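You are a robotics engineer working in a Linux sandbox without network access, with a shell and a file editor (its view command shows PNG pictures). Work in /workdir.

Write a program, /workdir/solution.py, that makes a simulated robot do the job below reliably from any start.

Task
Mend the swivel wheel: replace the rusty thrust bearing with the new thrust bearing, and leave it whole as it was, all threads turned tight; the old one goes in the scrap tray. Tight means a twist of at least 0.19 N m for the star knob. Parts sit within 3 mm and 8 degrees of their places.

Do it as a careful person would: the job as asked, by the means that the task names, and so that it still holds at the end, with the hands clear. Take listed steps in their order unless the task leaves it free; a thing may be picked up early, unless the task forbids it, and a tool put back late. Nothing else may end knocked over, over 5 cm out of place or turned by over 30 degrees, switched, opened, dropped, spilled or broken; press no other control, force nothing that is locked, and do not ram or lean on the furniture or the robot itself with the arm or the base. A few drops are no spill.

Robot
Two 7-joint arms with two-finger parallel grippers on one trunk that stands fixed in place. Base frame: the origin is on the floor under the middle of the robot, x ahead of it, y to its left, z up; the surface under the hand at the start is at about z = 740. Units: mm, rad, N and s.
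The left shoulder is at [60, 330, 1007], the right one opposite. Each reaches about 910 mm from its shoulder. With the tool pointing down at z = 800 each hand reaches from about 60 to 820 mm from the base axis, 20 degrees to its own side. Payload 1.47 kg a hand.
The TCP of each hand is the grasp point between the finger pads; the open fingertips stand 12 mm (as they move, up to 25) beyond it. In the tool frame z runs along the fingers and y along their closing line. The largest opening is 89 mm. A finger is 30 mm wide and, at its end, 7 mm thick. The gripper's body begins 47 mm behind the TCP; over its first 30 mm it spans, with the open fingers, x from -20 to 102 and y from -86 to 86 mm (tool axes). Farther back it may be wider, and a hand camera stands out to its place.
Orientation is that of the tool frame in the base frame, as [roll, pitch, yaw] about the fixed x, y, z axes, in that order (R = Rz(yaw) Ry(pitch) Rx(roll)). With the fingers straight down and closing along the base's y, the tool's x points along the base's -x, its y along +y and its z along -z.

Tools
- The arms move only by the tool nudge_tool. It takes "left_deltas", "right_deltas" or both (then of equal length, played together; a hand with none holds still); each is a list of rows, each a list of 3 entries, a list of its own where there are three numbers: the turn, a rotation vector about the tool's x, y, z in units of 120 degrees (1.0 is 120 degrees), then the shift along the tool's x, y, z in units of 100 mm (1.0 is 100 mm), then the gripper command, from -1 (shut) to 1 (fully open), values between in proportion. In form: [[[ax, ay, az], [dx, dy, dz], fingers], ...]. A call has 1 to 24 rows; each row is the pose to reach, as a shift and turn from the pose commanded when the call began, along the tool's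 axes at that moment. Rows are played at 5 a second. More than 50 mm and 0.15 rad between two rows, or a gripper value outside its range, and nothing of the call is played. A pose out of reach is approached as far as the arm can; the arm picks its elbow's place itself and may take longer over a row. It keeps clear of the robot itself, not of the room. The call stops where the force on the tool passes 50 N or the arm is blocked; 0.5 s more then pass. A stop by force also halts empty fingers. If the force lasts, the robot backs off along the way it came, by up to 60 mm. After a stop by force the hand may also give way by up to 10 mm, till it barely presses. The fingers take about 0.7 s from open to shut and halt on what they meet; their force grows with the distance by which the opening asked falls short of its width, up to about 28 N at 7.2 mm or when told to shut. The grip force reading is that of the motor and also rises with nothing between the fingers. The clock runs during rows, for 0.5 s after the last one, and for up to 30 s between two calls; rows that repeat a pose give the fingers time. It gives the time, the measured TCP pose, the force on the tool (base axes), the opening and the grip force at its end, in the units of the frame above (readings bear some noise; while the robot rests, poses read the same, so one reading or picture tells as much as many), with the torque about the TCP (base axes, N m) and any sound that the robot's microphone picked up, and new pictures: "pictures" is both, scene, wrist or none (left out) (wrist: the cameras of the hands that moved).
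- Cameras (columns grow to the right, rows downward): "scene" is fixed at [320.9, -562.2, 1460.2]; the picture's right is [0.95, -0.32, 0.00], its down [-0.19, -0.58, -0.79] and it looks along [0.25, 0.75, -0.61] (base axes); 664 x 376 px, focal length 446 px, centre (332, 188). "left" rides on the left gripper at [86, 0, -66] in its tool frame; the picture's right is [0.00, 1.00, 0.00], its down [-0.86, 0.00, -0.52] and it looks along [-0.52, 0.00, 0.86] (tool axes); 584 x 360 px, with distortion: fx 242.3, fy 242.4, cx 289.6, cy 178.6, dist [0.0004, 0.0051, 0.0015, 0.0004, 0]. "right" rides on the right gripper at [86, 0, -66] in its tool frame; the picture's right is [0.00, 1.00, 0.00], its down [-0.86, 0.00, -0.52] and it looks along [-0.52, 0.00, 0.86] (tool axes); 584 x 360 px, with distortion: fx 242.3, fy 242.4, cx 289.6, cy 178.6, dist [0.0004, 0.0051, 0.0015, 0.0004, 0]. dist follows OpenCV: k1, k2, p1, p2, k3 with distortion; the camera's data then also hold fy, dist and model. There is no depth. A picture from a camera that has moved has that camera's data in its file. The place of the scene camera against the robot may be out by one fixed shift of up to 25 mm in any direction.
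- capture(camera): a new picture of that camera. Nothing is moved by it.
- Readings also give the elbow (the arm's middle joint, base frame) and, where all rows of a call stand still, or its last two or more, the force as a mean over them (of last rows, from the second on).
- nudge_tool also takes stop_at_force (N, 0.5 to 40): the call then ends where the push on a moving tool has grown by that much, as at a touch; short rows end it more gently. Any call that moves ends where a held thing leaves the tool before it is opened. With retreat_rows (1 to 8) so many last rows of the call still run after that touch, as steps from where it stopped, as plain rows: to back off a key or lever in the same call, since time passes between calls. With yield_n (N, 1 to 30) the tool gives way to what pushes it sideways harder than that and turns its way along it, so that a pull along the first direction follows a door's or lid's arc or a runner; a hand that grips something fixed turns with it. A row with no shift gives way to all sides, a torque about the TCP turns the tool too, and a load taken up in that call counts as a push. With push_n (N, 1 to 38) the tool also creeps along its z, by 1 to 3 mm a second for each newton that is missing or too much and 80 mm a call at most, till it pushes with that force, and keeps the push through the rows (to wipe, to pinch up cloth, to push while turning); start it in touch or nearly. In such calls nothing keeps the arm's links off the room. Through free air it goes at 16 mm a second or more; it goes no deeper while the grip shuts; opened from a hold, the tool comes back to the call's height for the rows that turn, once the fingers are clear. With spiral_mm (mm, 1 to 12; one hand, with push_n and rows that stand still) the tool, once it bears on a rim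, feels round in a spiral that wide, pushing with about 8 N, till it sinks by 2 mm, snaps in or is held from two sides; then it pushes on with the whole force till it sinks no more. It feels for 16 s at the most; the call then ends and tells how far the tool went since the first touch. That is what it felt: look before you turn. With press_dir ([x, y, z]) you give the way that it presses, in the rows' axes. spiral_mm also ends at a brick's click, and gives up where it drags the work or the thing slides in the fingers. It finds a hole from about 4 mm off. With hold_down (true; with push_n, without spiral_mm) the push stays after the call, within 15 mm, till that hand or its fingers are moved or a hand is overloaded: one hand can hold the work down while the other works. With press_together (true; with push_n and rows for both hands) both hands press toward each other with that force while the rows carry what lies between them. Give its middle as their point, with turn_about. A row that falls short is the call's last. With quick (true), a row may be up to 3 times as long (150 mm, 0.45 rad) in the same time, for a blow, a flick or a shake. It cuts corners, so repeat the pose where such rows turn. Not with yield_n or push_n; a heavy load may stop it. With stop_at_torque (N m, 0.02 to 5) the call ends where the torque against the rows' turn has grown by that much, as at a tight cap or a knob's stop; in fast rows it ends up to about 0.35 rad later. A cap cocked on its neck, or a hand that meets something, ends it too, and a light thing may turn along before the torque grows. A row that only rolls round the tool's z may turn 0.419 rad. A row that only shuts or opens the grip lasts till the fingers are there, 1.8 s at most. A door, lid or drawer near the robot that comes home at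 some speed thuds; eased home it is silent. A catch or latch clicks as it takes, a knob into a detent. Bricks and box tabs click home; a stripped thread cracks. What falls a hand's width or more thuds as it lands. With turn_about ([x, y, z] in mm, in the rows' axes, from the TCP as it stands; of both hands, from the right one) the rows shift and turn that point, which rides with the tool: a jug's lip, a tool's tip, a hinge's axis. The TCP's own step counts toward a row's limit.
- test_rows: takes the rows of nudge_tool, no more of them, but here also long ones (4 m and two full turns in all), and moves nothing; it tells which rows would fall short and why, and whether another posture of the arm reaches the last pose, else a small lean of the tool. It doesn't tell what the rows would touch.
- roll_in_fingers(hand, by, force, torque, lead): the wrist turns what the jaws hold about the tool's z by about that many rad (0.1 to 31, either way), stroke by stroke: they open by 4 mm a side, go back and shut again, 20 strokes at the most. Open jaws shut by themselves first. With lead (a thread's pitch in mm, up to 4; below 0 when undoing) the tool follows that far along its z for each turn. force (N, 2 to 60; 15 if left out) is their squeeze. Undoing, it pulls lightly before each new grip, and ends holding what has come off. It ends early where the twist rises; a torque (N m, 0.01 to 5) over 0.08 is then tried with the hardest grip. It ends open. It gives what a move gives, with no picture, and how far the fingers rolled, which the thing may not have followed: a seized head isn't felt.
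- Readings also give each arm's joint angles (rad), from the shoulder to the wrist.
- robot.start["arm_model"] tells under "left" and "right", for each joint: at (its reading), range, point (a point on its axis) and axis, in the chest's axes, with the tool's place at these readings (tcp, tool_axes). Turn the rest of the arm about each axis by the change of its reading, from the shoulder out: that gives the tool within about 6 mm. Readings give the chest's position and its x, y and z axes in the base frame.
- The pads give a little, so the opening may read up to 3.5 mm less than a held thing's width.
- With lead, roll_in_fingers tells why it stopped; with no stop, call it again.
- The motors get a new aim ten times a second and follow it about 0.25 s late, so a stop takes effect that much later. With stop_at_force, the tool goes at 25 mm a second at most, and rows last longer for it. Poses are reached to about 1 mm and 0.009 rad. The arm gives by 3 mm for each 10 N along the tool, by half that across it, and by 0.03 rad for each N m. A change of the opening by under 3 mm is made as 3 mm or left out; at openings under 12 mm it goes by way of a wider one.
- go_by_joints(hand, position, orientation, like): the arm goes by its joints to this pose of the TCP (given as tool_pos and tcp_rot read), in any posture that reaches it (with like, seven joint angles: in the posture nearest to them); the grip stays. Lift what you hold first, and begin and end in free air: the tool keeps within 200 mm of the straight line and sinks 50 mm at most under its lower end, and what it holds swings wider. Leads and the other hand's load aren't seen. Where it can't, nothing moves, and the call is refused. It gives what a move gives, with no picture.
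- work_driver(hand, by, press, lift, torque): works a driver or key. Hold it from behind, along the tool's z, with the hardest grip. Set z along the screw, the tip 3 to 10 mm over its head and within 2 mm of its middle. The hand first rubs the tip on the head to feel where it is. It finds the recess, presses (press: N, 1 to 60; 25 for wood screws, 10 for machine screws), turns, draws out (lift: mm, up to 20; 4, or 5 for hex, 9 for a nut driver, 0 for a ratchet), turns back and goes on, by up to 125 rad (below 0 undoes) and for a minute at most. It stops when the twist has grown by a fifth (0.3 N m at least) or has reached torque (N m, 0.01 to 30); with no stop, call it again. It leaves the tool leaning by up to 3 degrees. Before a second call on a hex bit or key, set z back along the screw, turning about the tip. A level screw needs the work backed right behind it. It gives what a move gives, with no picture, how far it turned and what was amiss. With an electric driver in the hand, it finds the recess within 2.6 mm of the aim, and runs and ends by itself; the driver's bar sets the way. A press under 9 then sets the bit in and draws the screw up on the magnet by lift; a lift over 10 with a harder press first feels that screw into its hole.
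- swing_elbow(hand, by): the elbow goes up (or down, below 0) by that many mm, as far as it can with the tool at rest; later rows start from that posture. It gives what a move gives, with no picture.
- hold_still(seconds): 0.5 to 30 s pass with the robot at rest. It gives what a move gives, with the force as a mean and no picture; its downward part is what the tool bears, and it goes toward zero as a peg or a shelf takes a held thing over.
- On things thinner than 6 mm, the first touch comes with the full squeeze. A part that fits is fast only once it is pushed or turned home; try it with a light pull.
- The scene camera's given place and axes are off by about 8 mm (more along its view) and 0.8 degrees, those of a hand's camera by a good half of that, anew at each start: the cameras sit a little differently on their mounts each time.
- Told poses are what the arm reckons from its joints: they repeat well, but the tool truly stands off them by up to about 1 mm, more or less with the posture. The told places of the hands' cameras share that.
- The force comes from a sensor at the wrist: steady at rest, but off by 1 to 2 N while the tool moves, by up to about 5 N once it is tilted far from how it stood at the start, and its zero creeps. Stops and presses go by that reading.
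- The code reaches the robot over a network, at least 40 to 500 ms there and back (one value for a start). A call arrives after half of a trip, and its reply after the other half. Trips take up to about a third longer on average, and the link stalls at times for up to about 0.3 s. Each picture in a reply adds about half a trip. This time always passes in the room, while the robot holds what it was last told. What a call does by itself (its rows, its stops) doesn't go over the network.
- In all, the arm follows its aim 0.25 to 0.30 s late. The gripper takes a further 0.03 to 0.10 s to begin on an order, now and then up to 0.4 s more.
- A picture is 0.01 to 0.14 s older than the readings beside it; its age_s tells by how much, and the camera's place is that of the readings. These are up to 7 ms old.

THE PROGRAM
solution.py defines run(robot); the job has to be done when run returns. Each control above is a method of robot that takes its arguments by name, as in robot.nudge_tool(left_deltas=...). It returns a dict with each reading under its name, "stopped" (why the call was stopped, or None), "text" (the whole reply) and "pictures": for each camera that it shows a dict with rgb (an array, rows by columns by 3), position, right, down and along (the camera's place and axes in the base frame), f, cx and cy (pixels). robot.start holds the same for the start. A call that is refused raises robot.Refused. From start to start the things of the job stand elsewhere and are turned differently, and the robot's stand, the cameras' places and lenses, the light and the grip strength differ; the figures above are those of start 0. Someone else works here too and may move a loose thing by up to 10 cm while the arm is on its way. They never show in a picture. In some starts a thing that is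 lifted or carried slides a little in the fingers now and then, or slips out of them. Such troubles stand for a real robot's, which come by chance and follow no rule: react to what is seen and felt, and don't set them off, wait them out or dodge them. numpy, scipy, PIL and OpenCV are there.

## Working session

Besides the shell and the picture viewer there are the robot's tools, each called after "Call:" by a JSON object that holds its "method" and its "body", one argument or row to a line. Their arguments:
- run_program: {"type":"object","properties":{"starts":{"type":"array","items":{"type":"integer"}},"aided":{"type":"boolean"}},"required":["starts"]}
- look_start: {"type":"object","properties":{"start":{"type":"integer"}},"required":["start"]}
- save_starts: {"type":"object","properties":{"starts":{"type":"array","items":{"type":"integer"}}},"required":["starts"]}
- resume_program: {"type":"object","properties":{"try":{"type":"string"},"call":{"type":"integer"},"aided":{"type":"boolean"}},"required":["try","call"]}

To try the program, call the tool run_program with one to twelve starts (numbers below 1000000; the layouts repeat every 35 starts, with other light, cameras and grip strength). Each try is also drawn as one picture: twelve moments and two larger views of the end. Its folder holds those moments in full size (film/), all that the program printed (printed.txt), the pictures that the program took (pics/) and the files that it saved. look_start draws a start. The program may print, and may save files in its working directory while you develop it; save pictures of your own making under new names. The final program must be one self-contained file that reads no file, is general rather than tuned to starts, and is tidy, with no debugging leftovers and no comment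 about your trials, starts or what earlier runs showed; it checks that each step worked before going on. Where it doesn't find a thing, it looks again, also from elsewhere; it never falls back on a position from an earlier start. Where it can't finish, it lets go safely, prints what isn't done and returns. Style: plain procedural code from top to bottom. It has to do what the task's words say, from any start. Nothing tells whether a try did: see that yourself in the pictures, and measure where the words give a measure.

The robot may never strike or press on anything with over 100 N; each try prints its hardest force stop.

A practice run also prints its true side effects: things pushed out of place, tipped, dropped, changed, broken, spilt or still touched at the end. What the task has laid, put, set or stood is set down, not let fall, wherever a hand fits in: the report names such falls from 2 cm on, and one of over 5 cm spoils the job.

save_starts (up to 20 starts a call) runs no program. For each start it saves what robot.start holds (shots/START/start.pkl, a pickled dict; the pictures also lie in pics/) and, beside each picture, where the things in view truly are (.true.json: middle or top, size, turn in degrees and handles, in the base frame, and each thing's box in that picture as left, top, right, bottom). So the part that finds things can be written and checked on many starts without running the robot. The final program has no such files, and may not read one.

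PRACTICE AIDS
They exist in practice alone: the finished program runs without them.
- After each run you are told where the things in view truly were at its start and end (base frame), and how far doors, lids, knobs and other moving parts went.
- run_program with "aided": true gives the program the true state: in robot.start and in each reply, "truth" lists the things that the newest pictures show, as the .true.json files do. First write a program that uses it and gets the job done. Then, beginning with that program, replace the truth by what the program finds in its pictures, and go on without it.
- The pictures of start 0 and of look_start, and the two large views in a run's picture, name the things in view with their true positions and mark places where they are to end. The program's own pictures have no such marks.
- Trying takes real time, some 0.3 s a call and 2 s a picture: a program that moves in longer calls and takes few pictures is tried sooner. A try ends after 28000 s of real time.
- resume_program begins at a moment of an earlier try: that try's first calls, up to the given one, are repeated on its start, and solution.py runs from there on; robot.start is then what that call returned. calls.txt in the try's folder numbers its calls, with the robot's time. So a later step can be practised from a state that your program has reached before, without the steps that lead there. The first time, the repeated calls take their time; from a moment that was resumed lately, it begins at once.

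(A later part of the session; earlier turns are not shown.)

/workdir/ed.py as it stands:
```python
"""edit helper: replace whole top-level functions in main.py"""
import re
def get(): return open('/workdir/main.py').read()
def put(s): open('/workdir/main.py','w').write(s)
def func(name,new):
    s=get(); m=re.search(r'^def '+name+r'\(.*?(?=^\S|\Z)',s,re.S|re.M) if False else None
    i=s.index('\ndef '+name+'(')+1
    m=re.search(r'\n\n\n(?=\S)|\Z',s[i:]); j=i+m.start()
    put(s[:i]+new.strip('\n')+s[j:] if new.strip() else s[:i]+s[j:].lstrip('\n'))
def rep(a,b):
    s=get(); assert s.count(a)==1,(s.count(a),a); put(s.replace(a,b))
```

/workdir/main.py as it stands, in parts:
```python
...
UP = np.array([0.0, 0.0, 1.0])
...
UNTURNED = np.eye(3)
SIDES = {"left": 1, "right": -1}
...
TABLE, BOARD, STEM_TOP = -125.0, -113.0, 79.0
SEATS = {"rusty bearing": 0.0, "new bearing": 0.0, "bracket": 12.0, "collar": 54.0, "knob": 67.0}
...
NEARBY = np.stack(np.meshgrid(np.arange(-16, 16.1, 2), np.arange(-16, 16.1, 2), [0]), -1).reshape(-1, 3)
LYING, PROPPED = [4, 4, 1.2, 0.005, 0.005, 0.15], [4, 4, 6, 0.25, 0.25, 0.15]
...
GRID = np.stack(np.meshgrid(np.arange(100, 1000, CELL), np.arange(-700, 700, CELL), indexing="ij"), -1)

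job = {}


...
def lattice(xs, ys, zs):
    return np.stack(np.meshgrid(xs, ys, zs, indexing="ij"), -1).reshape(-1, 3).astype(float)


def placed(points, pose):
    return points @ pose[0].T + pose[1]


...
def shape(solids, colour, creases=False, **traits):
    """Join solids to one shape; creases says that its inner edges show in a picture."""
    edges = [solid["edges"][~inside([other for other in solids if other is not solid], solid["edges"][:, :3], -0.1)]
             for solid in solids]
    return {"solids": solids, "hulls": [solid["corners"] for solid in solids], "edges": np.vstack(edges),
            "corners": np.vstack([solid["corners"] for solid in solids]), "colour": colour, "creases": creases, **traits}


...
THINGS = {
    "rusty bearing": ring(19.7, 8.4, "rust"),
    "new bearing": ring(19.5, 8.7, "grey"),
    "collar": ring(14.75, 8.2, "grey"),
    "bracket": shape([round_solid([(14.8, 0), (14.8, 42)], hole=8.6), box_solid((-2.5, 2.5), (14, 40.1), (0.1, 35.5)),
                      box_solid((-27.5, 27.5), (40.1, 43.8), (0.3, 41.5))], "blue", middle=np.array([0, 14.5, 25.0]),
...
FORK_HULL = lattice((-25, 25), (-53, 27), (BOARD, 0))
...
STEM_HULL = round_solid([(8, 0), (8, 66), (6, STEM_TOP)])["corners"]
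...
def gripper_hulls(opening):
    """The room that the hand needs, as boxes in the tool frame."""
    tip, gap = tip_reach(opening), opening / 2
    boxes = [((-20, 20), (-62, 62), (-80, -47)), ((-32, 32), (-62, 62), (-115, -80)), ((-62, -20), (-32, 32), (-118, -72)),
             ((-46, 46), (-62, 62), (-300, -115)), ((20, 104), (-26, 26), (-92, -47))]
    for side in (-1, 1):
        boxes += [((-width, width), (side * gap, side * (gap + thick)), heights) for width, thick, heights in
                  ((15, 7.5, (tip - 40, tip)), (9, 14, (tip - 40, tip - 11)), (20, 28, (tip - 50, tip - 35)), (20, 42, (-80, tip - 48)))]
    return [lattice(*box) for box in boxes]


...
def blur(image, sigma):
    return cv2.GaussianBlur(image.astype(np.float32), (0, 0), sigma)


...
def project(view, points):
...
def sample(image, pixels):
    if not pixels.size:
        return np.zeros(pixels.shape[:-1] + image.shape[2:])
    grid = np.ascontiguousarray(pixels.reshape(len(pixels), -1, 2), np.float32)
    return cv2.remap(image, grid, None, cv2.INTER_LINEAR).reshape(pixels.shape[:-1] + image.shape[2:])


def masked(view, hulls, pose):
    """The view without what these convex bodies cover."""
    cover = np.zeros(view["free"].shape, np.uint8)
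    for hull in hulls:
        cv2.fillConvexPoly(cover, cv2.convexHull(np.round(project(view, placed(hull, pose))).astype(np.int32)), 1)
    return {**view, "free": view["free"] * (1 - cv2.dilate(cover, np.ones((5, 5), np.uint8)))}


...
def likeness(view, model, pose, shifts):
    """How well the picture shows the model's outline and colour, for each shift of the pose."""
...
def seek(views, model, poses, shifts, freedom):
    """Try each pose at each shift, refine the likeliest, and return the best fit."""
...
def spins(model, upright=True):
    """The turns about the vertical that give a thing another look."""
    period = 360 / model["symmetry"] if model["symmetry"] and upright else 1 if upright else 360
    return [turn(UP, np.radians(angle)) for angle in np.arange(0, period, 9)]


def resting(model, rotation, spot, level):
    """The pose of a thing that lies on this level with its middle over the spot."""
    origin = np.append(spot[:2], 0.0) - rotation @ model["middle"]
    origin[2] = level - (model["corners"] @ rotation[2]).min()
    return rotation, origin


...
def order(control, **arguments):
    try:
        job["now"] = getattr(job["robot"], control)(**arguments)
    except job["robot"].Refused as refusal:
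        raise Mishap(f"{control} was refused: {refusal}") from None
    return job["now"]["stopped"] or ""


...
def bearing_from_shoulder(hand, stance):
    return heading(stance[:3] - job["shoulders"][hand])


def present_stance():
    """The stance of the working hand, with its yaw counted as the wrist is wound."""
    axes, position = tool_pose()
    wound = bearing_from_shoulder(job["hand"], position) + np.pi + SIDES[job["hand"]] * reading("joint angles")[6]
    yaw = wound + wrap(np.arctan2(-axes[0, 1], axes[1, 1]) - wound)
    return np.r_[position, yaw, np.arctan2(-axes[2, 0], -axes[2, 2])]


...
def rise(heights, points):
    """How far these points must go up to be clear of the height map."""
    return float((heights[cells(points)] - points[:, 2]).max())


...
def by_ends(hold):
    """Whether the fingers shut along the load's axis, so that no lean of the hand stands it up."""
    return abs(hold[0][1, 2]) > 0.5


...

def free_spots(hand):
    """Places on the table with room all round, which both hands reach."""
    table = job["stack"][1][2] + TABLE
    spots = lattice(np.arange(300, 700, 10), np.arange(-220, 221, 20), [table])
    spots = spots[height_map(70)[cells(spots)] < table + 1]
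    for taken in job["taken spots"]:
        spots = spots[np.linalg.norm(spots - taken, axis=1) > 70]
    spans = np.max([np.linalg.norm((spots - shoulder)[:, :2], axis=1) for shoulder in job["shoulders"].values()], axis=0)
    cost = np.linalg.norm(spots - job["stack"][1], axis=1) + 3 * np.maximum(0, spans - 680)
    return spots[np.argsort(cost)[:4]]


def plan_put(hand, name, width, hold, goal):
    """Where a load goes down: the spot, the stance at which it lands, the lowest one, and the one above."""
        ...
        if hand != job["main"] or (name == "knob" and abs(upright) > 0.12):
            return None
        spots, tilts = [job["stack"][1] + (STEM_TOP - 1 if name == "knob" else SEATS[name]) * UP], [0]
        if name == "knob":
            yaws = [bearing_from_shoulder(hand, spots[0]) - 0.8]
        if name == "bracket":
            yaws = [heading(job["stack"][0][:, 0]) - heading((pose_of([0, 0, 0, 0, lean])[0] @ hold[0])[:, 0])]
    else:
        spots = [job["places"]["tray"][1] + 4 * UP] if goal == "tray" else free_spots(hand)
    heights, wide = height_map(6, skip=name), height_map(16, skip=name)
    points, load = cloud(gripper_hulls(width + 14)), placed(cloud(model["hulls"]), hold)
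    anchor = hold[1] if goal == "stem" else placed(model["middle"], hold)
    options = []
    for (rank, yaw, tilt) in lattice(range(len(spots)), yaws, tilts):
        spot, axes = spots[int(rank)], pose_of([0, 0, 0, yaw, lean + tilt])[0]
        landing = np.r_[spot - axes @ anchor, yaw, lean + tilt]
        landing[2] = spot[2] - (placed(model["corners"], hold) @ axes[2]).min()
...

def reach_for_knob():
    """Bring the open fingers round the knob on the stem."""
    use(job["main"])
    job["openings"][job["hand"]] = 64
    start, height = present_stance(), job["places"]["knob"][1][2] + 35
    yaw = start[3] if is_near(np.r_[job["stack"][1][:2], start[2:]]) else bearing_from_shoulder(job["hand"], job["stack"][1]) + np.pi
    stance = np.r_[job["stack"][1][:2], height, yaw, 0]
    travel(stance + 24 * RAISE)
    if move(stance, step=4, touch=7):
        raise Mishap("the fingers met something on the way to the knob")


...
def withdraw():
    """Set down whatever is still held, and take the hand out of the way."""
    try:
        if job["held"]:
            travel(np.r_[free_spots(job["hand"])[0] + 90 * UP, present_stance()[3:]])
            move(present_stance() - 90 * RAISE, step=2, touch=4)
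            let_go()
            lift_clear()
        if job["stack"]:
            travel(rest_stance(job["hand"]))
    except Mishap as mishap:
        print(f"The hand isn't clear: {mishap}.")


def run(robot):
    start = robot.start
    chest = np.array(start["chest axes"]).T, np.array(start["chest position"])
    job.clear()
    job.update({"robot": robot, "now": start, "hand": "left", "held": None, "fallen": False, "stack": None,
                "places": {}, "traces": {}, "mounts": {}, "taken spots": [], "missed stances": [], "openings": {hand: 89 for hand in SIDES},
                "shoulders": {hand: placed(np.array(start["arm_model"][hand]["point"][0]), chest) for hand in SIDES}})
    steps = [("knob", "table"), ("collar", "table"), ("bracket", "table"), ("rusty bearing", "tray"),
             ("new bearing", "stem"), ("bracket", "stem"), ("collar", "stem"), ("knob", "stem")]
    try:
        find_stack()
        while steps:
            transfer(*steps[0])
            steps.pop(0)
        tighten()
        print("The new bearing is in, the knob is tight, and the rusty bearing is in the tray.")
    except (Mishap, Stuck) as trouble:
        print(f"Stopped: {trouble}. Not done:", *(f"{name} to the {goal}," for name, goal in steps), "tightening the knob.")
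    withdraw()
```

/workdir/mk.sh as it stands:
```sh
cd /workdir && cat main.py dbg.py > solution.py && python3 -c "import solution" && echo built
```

```bash
cd /workdir; awk 'length>120 {print NR": "$0}' main.py; python3 - <<'E'
import ast,re,collections
src=open('/workdir/main.py').read(); t=ast.parse(src)
loads=collections.Counter(n.id for n in ast.walk(t) if isinstance(n,ast.Name) and isinstance(n.ctx,ast.Load))
for n in t.body:
    names=[n.name] if isinstance(n,(ast.FunctionDef,ast.ClassDef)) else [x.id for tg in getattr(n,'targets',[]) for x in ast.walk(tg) if isinstance(x,ast.Name)]
    for x in names:
        if not loads[x]: print('unused global',x)
for f in ast.walk(t):
    if isinstance(f,ast.FunctionDef):
        st={n.id for n in ast.walk(f) if isinstance(n,ast.Name) and isinstance(n.ctx,ast.Store)}|{a.arg for a in f.args.args}
        ld={n.id for n in ast.walk(f) if isinstance(n,ast.Name) and isinstance(n.ctx,ast.Load)}
        if st-ld-{'_'}: print(f.name,'unused',st-ld-{'_'})
print(collections.Counter(re.findall(r'job\["([a-z ]+)"\]',src)))
E
```

```text
156:             "corners": np.vstack([solid["corners"] for solid in solids]), "colour": colour, "creases": creases, **traits}
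186: FIXTURE_HULLS = [FORK_HULL, lattice((-18, 18), (-92, -53), (BOARD, -12)), lattice((-34, 34), (-103, 27), (BOARD, -57))] + [
211:     boxes = [((-20, 20), (-62, 62), (-80, -47)), ((-32, 32), (-62, 62), (-115, -80)), ((-62, -20), (-32, 32), (-118, -72)),
215:                   ((15, 7.5, (tip - 40, tip)), (9, 14, (tip - 40, tip - 11)), (20, 28, (tip - 50, tip - 35)), (20, 42, (-80, tip - 48)))]
263:     return {"rgb": rgb, "colours": colours, "contrasts": contrasts, "camera": camera, "free": np.ones(wood.shape, np.float32),
308:     edges = edges[np.unique(np.round(project(view, placed(edges[:, :3], pose)) / spacing) @ [1, 1e4], return_index=True)[1]]
351:             pull = np.stack([((project(view, points + 0.1 * axis) - pixels) * normals).sum(1) / 0.1 for axis in UNTURNED], 1)
441:     patch, wood = (blur(sample(view["colours"][colour] * view["free"], pixels), 0.5 * radius) for colour in (model["colour"], "wood"))
446:     peaks = (score > 0.06) & (score == cv2.dilate(score, np.ones((21, 21), np.uint8))) & (span < 780) & (GRID[..., 0] > 230)
524:     rows = [[(np.array(spin) / np.radians(120)).tolist(), (np.array(shift) / 100).tolist(), grip] for spin, shift in rows]
549:         rows = [(Rotation.from_matrix(axes.T @ rotation).as_rotvec(), (origin - here) @ axes) for rotation, origin in poses]
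662:         order("go_by_joints", hand=job["hand"], position=origin.tolist(), orientation=Rotation.from_matrix(rotation).as_euler("xyz").tolist(),
764:     for doubt, tilts, sideways, give, tip in ((0, [0], [0], 0.2, 0.002), (0.2, [0], aside, 2, 0.002), (0.28, tipped, aside, 2, 0.1)):
767:         pose, share = seek([view], model, poses, lattice(sideways, [0], np.arange(-14, 8.1 if knocked else 2.1)), freedom)
813:         view = masked(view, [np.maximum(STEM_HULL, [-99, -99, SEATS[name] + model["corners"][:, 2].max()])], job["stack"])
833:     pose, share = seek([view], model, [resting(model, way, middle, level) for way in ways for level in levels], NEARBY, LYING)
939:     views = [masked(masked(view, knob["hulls"], pose), THINGS["collar"]["hulls"], (UNTURNED, origin + SEATS["collar"] * UP))
942:     spin = max(spins(bracket), key=lambda spin: sum(likeness(view, bracket, (spin, seat), np.zeros((1, 3)))[0] for view in views))
1031:             cost = -3 * bite + 5 * abs(lean) + 0.1 * abs(ahead) + 40 * left_over + 4 * (width < 35 and name == "bracket")
1043:     return next((option for option in options if goal == "table" or plan_put(option[0], name, *option[3:], goal)), options[0])
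1053:     spans = np.max([np.linalg.norm((spots - shoulder)[:, :2], axis=1) for shoulder in job["shoulders"].values()], axis=0)
1150:     yaw = start[3] if is_near(np.r_[job["stack"][1][:2], start[2:]]) else bearing_from_shoulder(job["hand"], job["stack"][1]) + np.pi
1313:     move(np.r_[job["stack"][1][:2], present_stance()[2], bearing_from_shoulder(job["hand"], job["stack"][1]) + np.pi, 0])
1362:                 "places": {}, "traces": {}, "mounts": {}, "taken spots": [], "missed stances": [], "openings": {hand: 89 for hand in SIDES},
1374:         print(f"Stopped: {trouble}. Not done:", *(f"{name} to the {goal}," for name, goal in steps), "tightening the knob.")
unused global run
free_spots unused {'hand'}
Counter({'hand': 39, 'stack': 35, 'places': 20, 'held': 16, 'hold': 11, 'traces': 10, 'mounts': 7, 'openings': 6, 'main': 6, 'shoulders': 5, 'now': 4, 'robot': 4, 'fallen': 4, 'first views': 3, 'missed stances': 2, 'least width': 2, 'taken spots': 2})
```

```bash
cd /workdir && cp main.py main_v7b.py && cat > p6.py <<'E'
from ed import *
rep('''    return {"solids": solids, "hulls": [solid["corners"] for solid in solids], "edges": np.vstack(edges),
            "corners": np.vstack([solid["corners"] for solid in solids]), "colour": colour, "creases": creases, **traits}
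''','''    hulls = [solid["corners"] for solid in solids]
    return {"solids": solids, "hulls": hulls, "corners": np.vstack(hulls), "edges": np.vstack(edges),
            "colour": colour, "creases": creases, **traits}
''')
rep('''FIXTURE_HULLS = [FORK_HULL, lattice((-18, 18), (-92, -53), (BOARD, -12)), lattice((-34, 34), (-103, 27), (BOARD, -57))] + [
    lattice((205 + 30 * step, 440), (-320, 320), (TABLE, TABLE + 45 * (step + 1))) for step in range(6)]
''','''WHEEL_HULL = lattice((-18, 18), (-92, -53), (BOARD, -12))
CRADLE_HULL = lattice((-34, 34), (-103, 27), (BOARD, -57))
CARD_HULLS = [lattice((205 + 30 * step, 440), (-320, 320), (TABLE, TABLE + 45 * (step + 1))) for step in range(6)]
FIXTURE_HULLS = [FORK_HULL, WHEEL_HULL, CRADLE_HULL] + CARD_HULLS
''')
rep('''    boxes = [((-20, 20), (-62, 62), (-80, -47)), ((-32, 32), (-62, 62), (-115, -80)), ((-62, -20), (-32, 32), (-118, -72)),
             ((-46, 46), (-62, 62), (-300, -115)), ((20, 104), (-26, 26), (-92, -47))]
    for side in (-1, 1):
        boxes += [((-width, width), (side * gap, side * (gap + thick)), heights) for width, thick, heights in
                  ((15, 7.5, (tip - 40, tip)), (9, 14, (tip - 40, tip - 11)), (20, 28, (tip - 50, tip - 35)), (20, 42, (-80, tip - 48)))]
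    return [lattice(*box) for box in boxes]
''','''    body = [((-20, 20), (-62, 62), (-80, -47)), ((-32, 32), (-62, 62), (-115, -80)),
            ((-62, -20), (-32, 32), (-118, -72)), ((-46, 46), (-62, 62), (-300, -115)),
            ((20, 104), (-26, 26), (-92, -47))]
    finger = [(15, 7.5, (tip - 40, tip)), (9, 14, (tip - 40, tip - 11)),
              (20, 28, (tip - 50, tip - 35)), (20, 42, (-80, tip - 48))]
    fingers = [((-width, width), (side * gap, side * (gap + thick)), heights)
               for side in (-1, 1) for width, thick, heights in finger]
    return [lattice(*box) for box in body + fingers]
''')
rep('''    """The room that the hand needs, as boxes in the tool frame."""''','''    """The room that the hand needs, as boxes in the tool frame: five for the body, then the fingers."""''')
rep('''    return {"rgb": rgb, "colours": colours, "contrasts": contrasts, "camera": camera, "free": np.ones(wood.shape, np.float32),
''','''    return {"rgb": rgb, "colours": colours, "contrasts": contrasts, "camera": camera,
            "free": np.ones(wood.shape, np.float32),
''')
rep('''    edges = edges[np.unique(np.round(project(view, placed(edges[:, :3], pose)) / spacing) @ [1, 1e4], return_index=True)[1]]
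''','''    squares = np.round(project(view, placed(edges[:, :3], pose)) / spacing) @ [1, 1e4]
    edges = edges[np.unique(squares, return_index=True)[1]]
''')
rep('''            pull = np.stack([((project(view, points + 0.1 * axis) - pixels) * normals).sum(1) / 0.1 for axis in UNTURNED], 1)
''','''            pull = np.stack([((project(view, points + 0.1 * axis) - pixels) * normals).sum(1) / 0.1
                             for axis in UNTURNED], 1)
''')
rep('''    patch, wood = (blur(sample(view["colours"][colour] * view["free"], pixels), 0.5 * radius) for colour in (model["colour"], "wood"))
''','''    patch, wood = (blur(sample(view["colours"][colour] * view["free"], pixels), 0.5 * radius)
                   for colour in (model["colour"], "wood"))
''')
rep('''    peaks = (score > 0.06) & (score == cv2.dilate(score, np.ones((21, 21), np.uint8))) & (span < 780) & (GRID[..., 0] > 230)
''','''    in_reach = (span < 780) & (GRID[..., 0] > 230)
    peaks = in_reach & (score > 0.06) & (score == cv2.dilate(score, np.ones((21, 21), np.uint8)))
''')
rep('''    rows = [[(np.array(spin) / np.radians(120)).tolist(), (np.array(shift) / 100).tolist(), grip] for spin, shift in rows]
''','''    rows = [[(np.array(spin) / np.radians(120)).tolist(), (np.array(shift) / 100).tolist(), grip]
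            for spin, shift in rows]
''')
rep('''        rows = [(Rotation.from_matrix(axes.T @ rotation).as_rotvec(), (origin - here) @ axes) for rotation, origin in poses]
''','''        rows = [(Rotation.from_matrix(axes.T @ way).as_rotvec(), (origin - here) @ axes) for way, origin in poses]
''')
rep('''        order("go_by_joints", hand=job["hand"], position=origin.tolist(), orientation=Rotation.from_matrix(rotation).as_euler("xyz").tolist(),
''','''        order("go_by_joints", hand=job["hand"], position=origin.tolist(),
              orientation=Rotation.from_matrix(rotation).as_euler("xyz").tolist(),
''')
rep('''    for doubt, tilts, sideways, give, tip in ((0, [0], [0], 0.2, 0.002), (0.2, [0], aside, 2, 0.002), (0.28, tipped, aside, 2, 0.1)):
''','''    heights = np.arange(-14, 8.1 if knocked else 2.1)
    cases = (0, [0], [0], 0.2, 0.002), (0.2, [0], aside, 2, 0.002), (0.28, tipped, aside, 2, 0.1)
    for doubt, tilts, sideways, give, tip in cases:
''')
rep('''lattice(sideways, [0], np.arange(-14, 8.1 if knocked else 2.1)), freedom)''','''lattice(sideways, [0], heights), freedom)''')
rep('''        view = masked(view, [np.maximum(STEM_HULL, [-99, -99, SEATS[name] + model["corners"][:, 2].max()])], job["stack"])
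''','''        top = SEATS[name] + model["corners"][:, 2].max()
        view = masked(view, [np.maximum(STEM_HULL, [-np.inf, -np.inf, top])], job["stack"])
''')
rep('''    pose, share = seek([view], model, [resting(model, way, middle, level) for way in ways for level in levels], NEARBY, LYING)
''','''    poses = [resting(model, way, middle, level) for way in ways for level in levels]
    pose, share = seek([view], model, poses, NEARBY, LYING)
''')
rep('''    views = [masked(masked(view, knob["hulls"], pose), THINGS["collar"]["hulls"], (UNTURNED, origin + SEATS["collar"] * UP))
             for view in views]
''','''    collar_pose = UNTURNED, origin + SEATS["collar"] * UP
    views = [masked(masked(view, knob["hulls"], pose), THINGS["collar"]["hulls"], collar_pose) for view in views]
''')
rep('''    spin = max(spins(bracket), key=lambda spin: sum(likeness(view, bracket, (spin, seat), np.zeros((1, 3)))[0] for view in views))
''','''    spin = max(spins(bracket),
               key=lambda way: sum(likeness(view, bracket, (way, seat), np.zeros((1, 3)))[0] for view in views))
''')
rep('''            cost = -3 * bite + 5 * abs(lean) + 0.1 * abs(ahead) + 40 * left_over + 4 * (width < 35 and name == "bracket")
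            cost += 3 * (rise(wide, hand_points + lift * UP) > 0) + 100 * by_ends(hold)
''','''            cost = -3 * bite + 5 * abs(lean) + 0.1 * abs(ahead) + 40 * left_over + 100 * by_ends(hold)
            cost += 3 * (rise(wide, hand_points + lift * UP) > 0) + 4 * (width < 35 and name == "bracket")
''')
rep('''    return next((option for option in options if goal == "table" or plan_put(option[0], name, *option[3:], goal)), options[0])
''','''    direct = (option for option in options if goal == "table" or plan_put(option[0], name, *option[3:], goal))
    return next(direct, options[0])
''')
rep('''    spans = np.max([np.linalg.norm((spots - shoulder)[:, :2], axis=1) for shoulder in job["shoulders"].values()], axis=0)
''','''    spans = np.max([np.linalg.norm((spots - shoulder)[:, :2], axis=1) for shoulder in job["shoulders"].values()], 0)
''')
rep('def free_spots(hand):','def free_spots():')
rep('else free_spots(hand)','else free_spots()')
rep('free_spots(job["hand"])[0]','free_spots()[0]')
rep('''def reach_for_knob():''','''def mid_roll():
    """The yaw over the stem at which the wrist can roll far either way."""
    return bearing_from_shoulder(job["hand"], job["stack"][1]) + np.pi


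def reach_for_knob():''')
rep('''else bearing_from_shoulder(job["hand"], job["stack"][1]) + np.pi
    stance''','''else mid_roll()
    stance''')
rep('''present_stance()[2], bearing_from_shoulder(job["hand"], job["stack"][1]) + np.pi, 0])''','''present_stance()[2], mid_roll(), 0])''')
rep('''    job.clear()
    job.update({"robot": robot, "now": start, "hand": "left", "held": None, "fallen": False, "stack": None,
                "places": {}, "traces": {}, "mounts": {}, "taken spots": [], "missed stances": [], "openings": {hand: 89 for hand in SIDES},
                "shoulders": {hand: placed(np.array(start["arm_model"][hand]["point"][0]), chest) for hand in SIDES}})
''','''    shoulders = {hand: placed(np.array(start["arm_model"][hand]["point"][0]), chest) for hand in SIDES}
    job.clear()
    job.update({"robot": robot, "now": start, "shoulders": shoulders, "hand": "left", "mounts": {},
                "openings": {hand: 89 for hand in SIDES}, "held": None, "fallen": False, "stack": None,
                "places": {}, "traces": {}, "taken spots": [], "missed stances": []})
''')
rep('''        print(f"Stopped: {trouble}. Not done:", *(f"{name} to the {goal}," for name, goal in steps), "tightening the knob.")
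''','''        left = [f"{name} to the {goal}" for name, goal in steps] + ["tightening the knob"]
        print(f"Stopped: {trouble}. Not done: {', '.join(left)}.")
''')
rep('''job = {}
''','''# What is known while the job runs: the last readings, the working hand and its load, the pose of the fork
# ("stack"), each thing's pose ("places") and the spot where it was last seen or lost ("traces").
job = {}
''')
E
python3 p6.py && bash mk.sh && awk 'length>120 {print NR": "$0}' main.py; grep -n "#" main.py | grep -v "# ---"; python3 - <<'E'
import sys; sys.path.insert(0,'/workdir')
import numpy as np, main as A, main_v7b as B
print(all(np.array_equal(a,b) for o in (0,30,89) for a,b in zip(A.gripper_hulls(o),B.gripper_hulls(o))), all(np.array_equal(a,b) for a,b in zip(A.FIXTURE_HULLS,B.FIXTURE_HULLS)), all(np.array_equal(A.THINGS[n][k],B.THINGS[n][k]) for n in A.THINGS for k in ('edges','corners')))
E
timeout 400 python3 sim.py 0 7 9 21 23 | cut -c1-160 | tail; timeout 150 python3 t26.py | cut -c1-60
```

```text
built
16:# Heights above the fork's plate.
27:# How a loose thing is sought round a spot: the shifts to try, and the freedom of the fit.
31:# The plan of the table, as a grid.
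35:# What is known while the job runs: the last readings, the working hand and its load, the pose of the fork
36:# ("stack"), each thing's pose ("places") and the spot where it was last seen or lost ("traces").
168:# rests lists the ways a thing can lie (its downward direction, upright first); symmetry 0 is round.
186:# Round the stem: the board, the fork with its wheel and cradle, and the card that leans behind them.
838:        # The bare top of the blue tube has the same outline.
1024:    # Where room is short, a thing that stands level may be taken by its upper part.
True True True
0 575.0 100.0 b0.40 s279 rus:l[570 95 895 y225 l-0.78] >tr[570 -130 786 y225 l-0.78] | new:l[594 264 779 y225 l0.00] >st[575 100 891 y225 l0.00]
7 675.0 50.0 b0.27 s377 rus:l[672 49 896 y195 l-0.60] >tr[672 -172 786 y135 l-0.60] | new:l[698 239 779 y135 l0.00] >st[675 50 891 y135 l0.00]
9 675.0 -50.0 b0.27 s377 rus:r[672 -49 896 y165 l-0.60] >tr[672 -272 786 y135 l-0.60] | new:r[688 42 782 y135 l-0.78] >st[670 -45 895 y135 l-0.78]
21 625.0 150.0 b0.43 s309 rus:l[620 145 895 y225 l-0.78] >tr[620 -80 786 y225 l-0.78] | new:l[441 275 767 y225 l0.00] >st[625 150 891 y225 l0.00]
23 575.0 -50.0 b0.25 s305 rus:r[570 -45 895 y135 l-0.78] >tr[580 -270 786 y45 l-0.78] | new:r[502 -70 782 y0 l0.30] >st[580 -51 894 y345 l0.30]
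rusty bearing True 35 ok 1.0 share [0.63, 0.64, 0.75, 0.87, 
rusty bearing False 3 ok 0.0 share [0.16, 0.16, 0.17, 0.21, 
new bearing True 33 ok 1.0 share [0.53, 0.56, 0.7, 0.82, 0.8
new bearing False 12 ok 0.0 share [0.12, 0.13, 0.18, 0.34, 0
bracket True 71 ok 0.99 share [0.37, 0.74, 0.86, 0.91, 0.93]
collar True 76 ok 1.0 share [0.59, 0.62, 0.73, 0.83, 0.85] c
collar False 81 ok 0.0 share [-0.61, -0.51, -0.23, -0.01, 0.
knob True 64 ok 1.0 share [0.65, 0.7, 0.81, 0.92, 0.94] col 
knob False 10 ok 0.0 share [0.0, 0.0, 0.02, 0.17, 0.17] col 
('019_start45', 113, 'bracket', True, False, 0.37, 0.45, 41.
```

```bash
cd /workdir && cp main.py main_v8.py && cp main.py solution.py && python3 -c "import solution"
```

```text
(no output)
```

Call:
{"method": "run_program", "body": {
  "starts": [200,202,203,212,214,217,219,222,226,231,240,243]
}}

```text
start 200: the program ran to its end; ended at 714 s after 226 calls; force stops 0; side effects: none; picture: runs/024_start200/film.png
truly, at the start (base frame, mm): new thrust bearing middle [516.0, 136.0, 758.0], turned 69.0 degrees; swivel bracket middle [625.0, 15.0, 898.0], turned -90.0 degrees; height collar middle [625.0, 0.0, 925.0], turned -90.0 degrees; star knob middle [625.0, 0.0, 945.0], turned -90.0 degrees; rusty thrust bearing middle [625.0, 0.0, 871.0], turned -90.0 degrees; scrap top [625.0, -225.0, 756.0], turned -90.0 degrees; swivel wheel fork middle [625.0, -32.0, 848.0], turned -90.0 degrees
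truly, at the end (base frame, mm): new thrust bearing middle [625.0, 0.0, 871.0], turned 65.0 degrees; swivel bracket middle [625.0, 15.0, 898.0], turned -90.0 degrees; height collar middle [625.0, 0.0, 925.0], turned -60.0 degrees; star knob middle [625.0, 0.0, 945.0], turned -158.0 degrees; rusty thrust bearing middle [624.0, -222.0, 762.0], turned 60.0 degrees; scrap top [625.0, -225.0, 756.0], turned -90.0 degrees
Trying again: the arm doesn't reach that far.
The new bearing is in, the knob is tight, and the rusty bearing is in the tray.

start 202: the program ran to its end; ended at 725 s after 236 calls; force stops 0; side effects: none; picture: runs/024_start202/film.png
truly, at the start (base frame, mm): new thrust bearing middle [592.0, 174.0, 758.0], turned 0.0 degrees; swivel bracket middle [675.0, 115.0, 898.0], turned -90.0 degrees; height collar middle [675.0, 100.0, 925.0], turned -90.0 degrees; star knob middle [675.0, 100.0, 945.0], turned -90.0 degrees; rusty thrust bearing middle [675.0, 100.0, 871.0], turned -90.0 degrees; scrap top [675.0, -125.0, 756.0], turned -90.0 degrees
truly, at the end (base frame, mm): new thrust bearing middle [675.0, 100.0, 871.0], turned 0.0 degrees; swivel bracket middle [676.0, 114.0, 898.0], turned -90.0 degrees; height collar middle [675.0, 100.0, 925.0], turned -89.0 degrees; star knob middle [675.0, 100.0, 945.0], turned 150.0 degrees; rusty thrust bearing middle [675.0, -126.0, 762.0], turned -120.0 degrees; scrap top [675.0, -125.0, 756.0], turned -90.0 degrees
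The new bearing is in, the knob is tight, and the rusty bearing is in the tray.

start 203: the program ran to its end; ended at 730 s after 232 calls; force stops 0; side effects: none; picture: runs/024_start203/film.png
truly, at the start (base frame, mm): new thrust bearing middle [569.0, 201.0, 758.0], turned -143.0 degrees; swivel bracket middle [575.0, 65.0, 898.0], turned -90.0 degrees; height collar middle [575.0, 50.0, 925.0], turned -90.0 degrees; star knob middle [575.0, 50.0, 945.0], turned -90.0 degrees; rusty thrust bearing middle [575.0, 50.0, 871.0], turned -90.0 degrees; scrap top [575.0, -175.0, 756.0], turned -90.0 degrees; swivel wheel fork middle [575.0, 18.0, 848.0], turned -90.0 degrees
truly, at the end (base frame, mm): new thrust bearing middle [575.0, 50.0, 871.0], turned -146.0 degrees; swivel bracket middle [575.0, 64.0, 898.0], turned -90.0 degrees; height collar middle [575.0, 50.0, 925.0], turned -90.0 degrees; star knob middle [575.0, 50.0, 945.0], turned -147.0 degrees; rusty thrust bearing middle [574.0, -177.0, 762.0], turned -120.0 degrees; scrap top [575.0, -175.0, 756.0], turned -90.0 degrees
The new bearing is in, the knob is tight, and the rusty bearing is in the tray.

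start 212: the program ran to its end; ended at 722 s after 232 calls; force stops 0; side effects: none; picture: runs/024_start212/film.png
truly, at the start (base frame, mm): new thrust bearing middle [613.0, 139.0, 758.0], turned 131.0 degrees; swivel bracket middle [575.0, 65.0, 898.0], turned -90.0 degrees; height collar middle [575.0, 50.0, 925.0], turned -90.0 degrees; star knob middle [575.0, 50.0, 945.0], turned -90.0 degrees; rusty thrust bearing middle [575.0, 50.0, 871.0], turned -90.0 degrees; scrap top [575.0, -175.0, 756.0], turned -90.0 degrees; swivel wheel fork middle [575.0, 18.0, 848.0], turned -90.0 degrees; scrap tray middle [575.0, -175.0, 766.0], turned -90.0 degrees
truly, at the end (base frame, mm): new thrust bearing middle [575.0, 50.0, 871.0], turned 128.0 degrees; swivel bracket middle [575.0, 64.0, 898.0], turned -91.0 degrees; height collar middle [575.0, 50.0, 925.0], turned -110.0 degrees; star knob middle [575.0, 50.0, 945.0], turned 142.0 degrees; rusty thrust bearing middle [574.0, -177.0, 762.0], turned -105.0 degrees; scrap top [575.0, -175.0, 756.0], turned -90.0 degrees
The new bearing is in, the knob is tight, and the rusty bearing is in the tray.

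start 214: the program ran to its end; ended at 730 s after 236 calls; force stops 0; side effects: none; picture: runs/024_start214/film.png
truly, at the start (base frame, mm): new thrust bearing middle [493.0, 186.0, 758.0], turned 124.0 degrees; swivel bracket middle [575.0, 115.0, 898.0], turned -90.0 degrees; height collar middle [575.0, 100.0, 925.0], turned -90.0 degrees; star knob middle [575.0, 100.0, 945.0], turned -90.0 degrees; rusty thrust bearing middle [575.0, 100.0, 871.0], turned -90.0 degrees; scrap top [575.0, -125.0, 756.0], turned -90.0 degrees; swivel wheel fork middle [575.0, 68.0, 848.0], turned -90.0 degrees; scrap tray middle [575.0, -125.0, 766.0], turned -90.0 degrees
truly, at the end (base frame, mm): new thrust bearing middle [575.0, 99.0, 871.0], turned 124.0 degrees; swivel bracket middle [575.0, 114.0, 898.0], turned -91.0 degrees; height collar middle [575.0, 99.0, 925.0], turned -91.0 degrees; star knob middle [575.0, 100.0, 945.0], turned 146.0 degrees; rusty thrust bearing middle [572.0, -127.0, 762.0], turned -90.0 degrees; scrap top [575.0, -125.0, 756.0], turned -90.0 degrees
The new bearing is in, the knob is tight, and the rusty bearing is in the tray.

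start 217: the program ran to its end; ended at 794 s after 233 calls; force stops 0; side effects: none; picture: runs/024_start217/film.png
truly, at the start (base frame, mm): new thrust bearing middle [698.0, 239.0, 758.0], turned 136.0 degrees; swivel bracket middle [675.0, 65.0, 898.0], turned -90.0 degrees; height collar middle [675.0, 50.0, 925.0], turned -90.0 degrees; star knob middle [675.0, 50.0, 945.0], turned -90.0 degrees; rusty thrust bearing middle [675.0, 50.0, 871.0], turned -90.0 degrees; scrap top [675.0, -175.0, 756.0], turned -90.0 degrees
truly, at the end (base frame, mm): new thrust bearing middle [675.0, 50.0, 871.0], turned 133.0 degrees; swivel bracket middle [676.0, 64.0, 898.0], turned -92.0 degrees; height collar middle [675.0, 50.0, 925.0], turned -90.0 degrees; star knob middle [675.0, 50.0, 945.0], turned 140.0 degrees; rusty thrust bearing middle [674.0, -173.0, 762.0], turned -135.0 degrees; scrap top [675.0, -175.0, 756.0], turned -90.0 degrees
The new bearing is in, the knob is tight, and the rusty bearing is in the tray.

start 219: the program ran to its end; ended at 820 s after 253 calls; force stops 0; side effects: none; picture: runs/024_start219/film.png
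truly, at the start (base frame, mm): new thrust bearing middle [693.0, 37.0, 758.0], turned 28.0 degrees; swivel bracket middle [675.0, -35.0, 898.0], turned -90.0 degrees; height collar middle [675.0, -50.0, 925.0], turned -90.0 degrees; star knob middle [675.0, -50.0, 945.0], turned -90.0 degrees; rusty thrust bearing middle [675.0, -50.0, 871.0], turned -90.0 degrees; scrap top [675.0, -275.0, 756.0], turned -90.0 degrees
truly, at the end (base frame, mm): new thrust bearing middle [675.0, -49.0, 871.0], turned 30.0 degrees; swivel bracket middle [675.0, -35.0, 898.0], turned -90.0 degrees; height collar middle [676.0, -50.0, 925.0], turned -91.0 degrees; star knob middle [675.0, -49.0, 945.0], turned -160.0 degrees; rusty thrust bearing middle [680.0, -272.0, 762.0], turned -120.0 degrees; scrap top [675.0, -275.0, 756.0], turned -90.0 degrees
The new bearing is in, the knob is tight, and the rusty bearing is in the tray.

start 222: the program ran to its end; ended at 738 s after 217 calls; force stops 0; side effects: none; picture: runs/024_start222/film.png
truly, at the start (base frame, mm): new thrust bearing middle [553.0, 285.0, 758.0], turned -109.0 degrees; swivel bracket middle [625.0, 165.0, 898.0], turned -90.0 degrees; height collar middle [625.0, 150.0, 925.0], turned -90.0 degrees; star knob middle [625.0, 150.0, 945.0], turned -90.0 degrees; rusty thrust bearing middle [625.0, 150.0, 871.0], turned -90.0 degrees; scrap top [625.0, -75.0, 756.0], turned -90.0 degrees
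truly, at the end (base frame, mm): new thrust bearing middle [625.0, 150.0, 871.0], turned -110.0 degrees; swivel bracket middle [625.0, 164.0, 898.0], turned -91.0 degrees; height collar middle [625.0, 149.0, 925.0], turned -105.0 degrees; star knob middle [625.0, 150.0, 945.0], turned 152.0 degrees; rusty thrust bearing middle [622.0, -78.0, 762.0], turned -90.0 degrees; scrap top [625.0, -75.0, 756.0], turned -90.0 degrees
The new bearing is in, the knob is tight, and the rusty bearing is in the tray.

start 226: the program ran to its end; ended at 734 s after 225 calls; force stops 0; side effects: none; picture: runs/024_start226/film.png
truly, at the start (base frame, mm): new thrust bearing middle [472.0, 128.0, 758.0], turned 83.0 degrees; swivel bracket middle [575.0, 65.0, 898.0], turned -90.0 degrees; height collar middle [575.0, 50.0, 925.0], turned -90.0 degrees; star knob middle [575.0, 50.0, 945.0], turned -90.0 degrees; rusty thrust bearing middle [575.0, 50.0, 871.0], turned -90.0 degrees; scrap top [575.0, -175.0, 756.0], turned -90.0 degrees
truly, at the end (base frame, mm): new thrust bearing middle [575.0, 50.0, 871.0], turned 81.0 degrees; swivel bracket middle [575.0, 64.0, 898.0], turned -90.0 degrees; height collar middle [575.0, 50.0, 925.0], turned -90.0 degrees; star knob middle [575.0, 50.0, 945.0], turned 142.0 degrees; rusty thrust bearing middle [574.0, -176.0, 762.0], turned -105.0 degrees; scrap top [575.0, -175.0, 756.0], turned -90.0 degrees
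The new bearing is in, the knob is tight, and the rusty bearing is in the tray.

start 231: the program ran to its end; ended at 762 s after 218 calls; force stops 0; side effects: none; picture: runs/024_start231/film.png
truly, at the start (base frame, mm): new thrust bearing middle [441.0, 275.0, 746.0], turned -31.0 degrees; swivel bracket middle [625.0, 165.0, 898.0], turned -90.0 degrees; height collar middle [625.0, 150.0, 925.0], turned -90.0 degrees; star knob middle [625.0, 150.0, 945.0], turned -90.0 degrees; rusty thrust bearing middle [625.0, 150.0, 871.0], turned -90.0 degrees; scrap top [625.0, -75.0, 756.0], turned -90.0 degrees; swivel wheel fork middle [625.0, 118.0, 848.0], turned -90.0 degrees; scrap tray middle [625.0, -75.0, 766.0], turned -90.0 degrees
truly, at the end (base frame, mm): new thrust bearing middle [625.0, 150.0, 871.0], turned -30.0 degrees; swivel bracket middle [626.0, 165.0, 898.0], turned -92.0 degrees; height collar middle [625.0, 150.0, 925.0], turned -113.0 degrees; star knob middle [625.0, 150.0, 945.0], turned 154.0 degrees; rusty thrust bearing middle [622.0, -78.0, 762.0], turned -90.0 degrees; scrap top [625.0, -75.0, 756.0], turned -90.0 degrees
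The new bearing is in, the knob is tight, and the rusty bearing is in the tray.

start 240: the program ran to its end; ended at 715 s after 221 calls; force stops 0; side effects: none; picture: runs/024_start240/film.png
truly, at the start (base frame, mm): new thrust bearing middle [502.0, 268.0, 758.0], turned 10.0 degrees; swivel bracket middle [575.0, 115.0, 898.0], turned -90.0 degrees; height collar middle [575.0, 100.0, 925.0], turned -90.0 degrees; star knob middle [575.0, 100.0, 945.0], turned -90.0 degrees; rusty thrust bearing middle [575.0, 100.0, 871.0], turned -90.0 degrees; scrap top [575.0, -125.0, 756.0], turned -90.0 degrees; swivel wheel fork middle [575.0, 68.0, 848.0], turned -90.0 degrees
truly, at the end (base frame, mm): new thrust bearing middle [575.0, 100.0, 871.0], turned 16.0 degrees; swivel bracket middle [575.0, 114.0, 898.0], turned -91.0 degrees; height collar middle [575.0, 100.0, 925.0], turned -90.0 degrees; star knob middle [575.0, 100.0, 945.0], turned 146.0 degrees; rusty thrust bearing middle [574.0, -127.0, 762.0], turned -105.0 degrees; scrap top [575.0, -125.0, 756.0], turned -90.0 degrees
The new bearing is in, the knob is tight, and the rusty bearing is in the tray.

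start 243: the program ran to its end; ended at 733 s after 227 calls; force stops 0; side effects: none; picture: runs/024_start243/film.png
truly, at the start (base frame, mm): new thrust bearing middle [472.0, 151.0, 758.0], turned -169.0 degrees; swivel bracket middle [575.0, 65.0, 898.0], turned -90.0 degrees; height collar middle [575.0, 50.0, 925.0], turned -90.0 degrees; star knob middle [575.0, 50.0, 945.0], turned -90.0 degrees; rusty thrust bearing middle [575.0, 50.0, 871.0], turned -90.0 degrees; scrap top [575.0, -175.0, 756.0], turned -90.0 degrees; swivel wheel fork middle [575.0, 18.0, 848.0], turned -90.0 degrees; scrap tray middle [575.0, -175.0, 766.0], turned -90.0 degrees
truly, at the end (base frame, mm): new thrust bearing middle [575.0, 50.0, 871.0], turned -166.0 degrees; swivel bracket middle [575.0, 64.0, 898.0], turned -91.0 degrees; height collar middle [575.0, 50.0, 925.0], turned -103.0 degrees; star knob middle [575.0, 50.0, 945.0], turned 141.0 degrees; rusty thrust bearing middle [574.0, -176.0, 762.0], turned -105.0 degrees; scrap top [575.0, -175.0, 756.0], turned -90.0 degrees
The new bearing is in, the knob is tight, and the rusty bearing is in the tray.
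```

```bash
cd /workdir; cmp main.py solution.py && echo same; ls runs/024_start200; tail -14 runs/024_start200/calls.txt | cut -c1-260; echo; grep -h "note \(collar\|new bearing\|rusty bearing\)" runs/019*/log.txt runs/02[03]*/log.txt | grep -o "ttilt [0-9]*" | sort | uniq -c
```

```text
same
calls.txt
film
film.png
pics
printed.txt
solution.py
213 546.9 s nudge_tool
214 610.7 s roll_in_fingers
215 611.5 s nudge_tool
216 676.4 s roll_in_fingers
217 677.2 s nudge_tool
218 700.6 s roll_in_fingers
219 701.8 s nudge_tool
220 703.5 s nudge_tool
221 704.7 s nudge_tool
222 705.9 s nudge_tool
223 706.9 s nudge_tool
224 708.6 s nudge_tool
225 709.4 s nudge_tool
226 714.0 s nudge_tool

    600 ttilt 0
     23 ttilt 1
      1 ttilt 12
      3 ttilt 13
      6 ttilt 150
      1 ttilt 17
      1 ttilt 178
      1 ttilt 179
     51 ttilt 180
      1 ttilt 2
      1 ttilt 4
      1 ttilt 5
```

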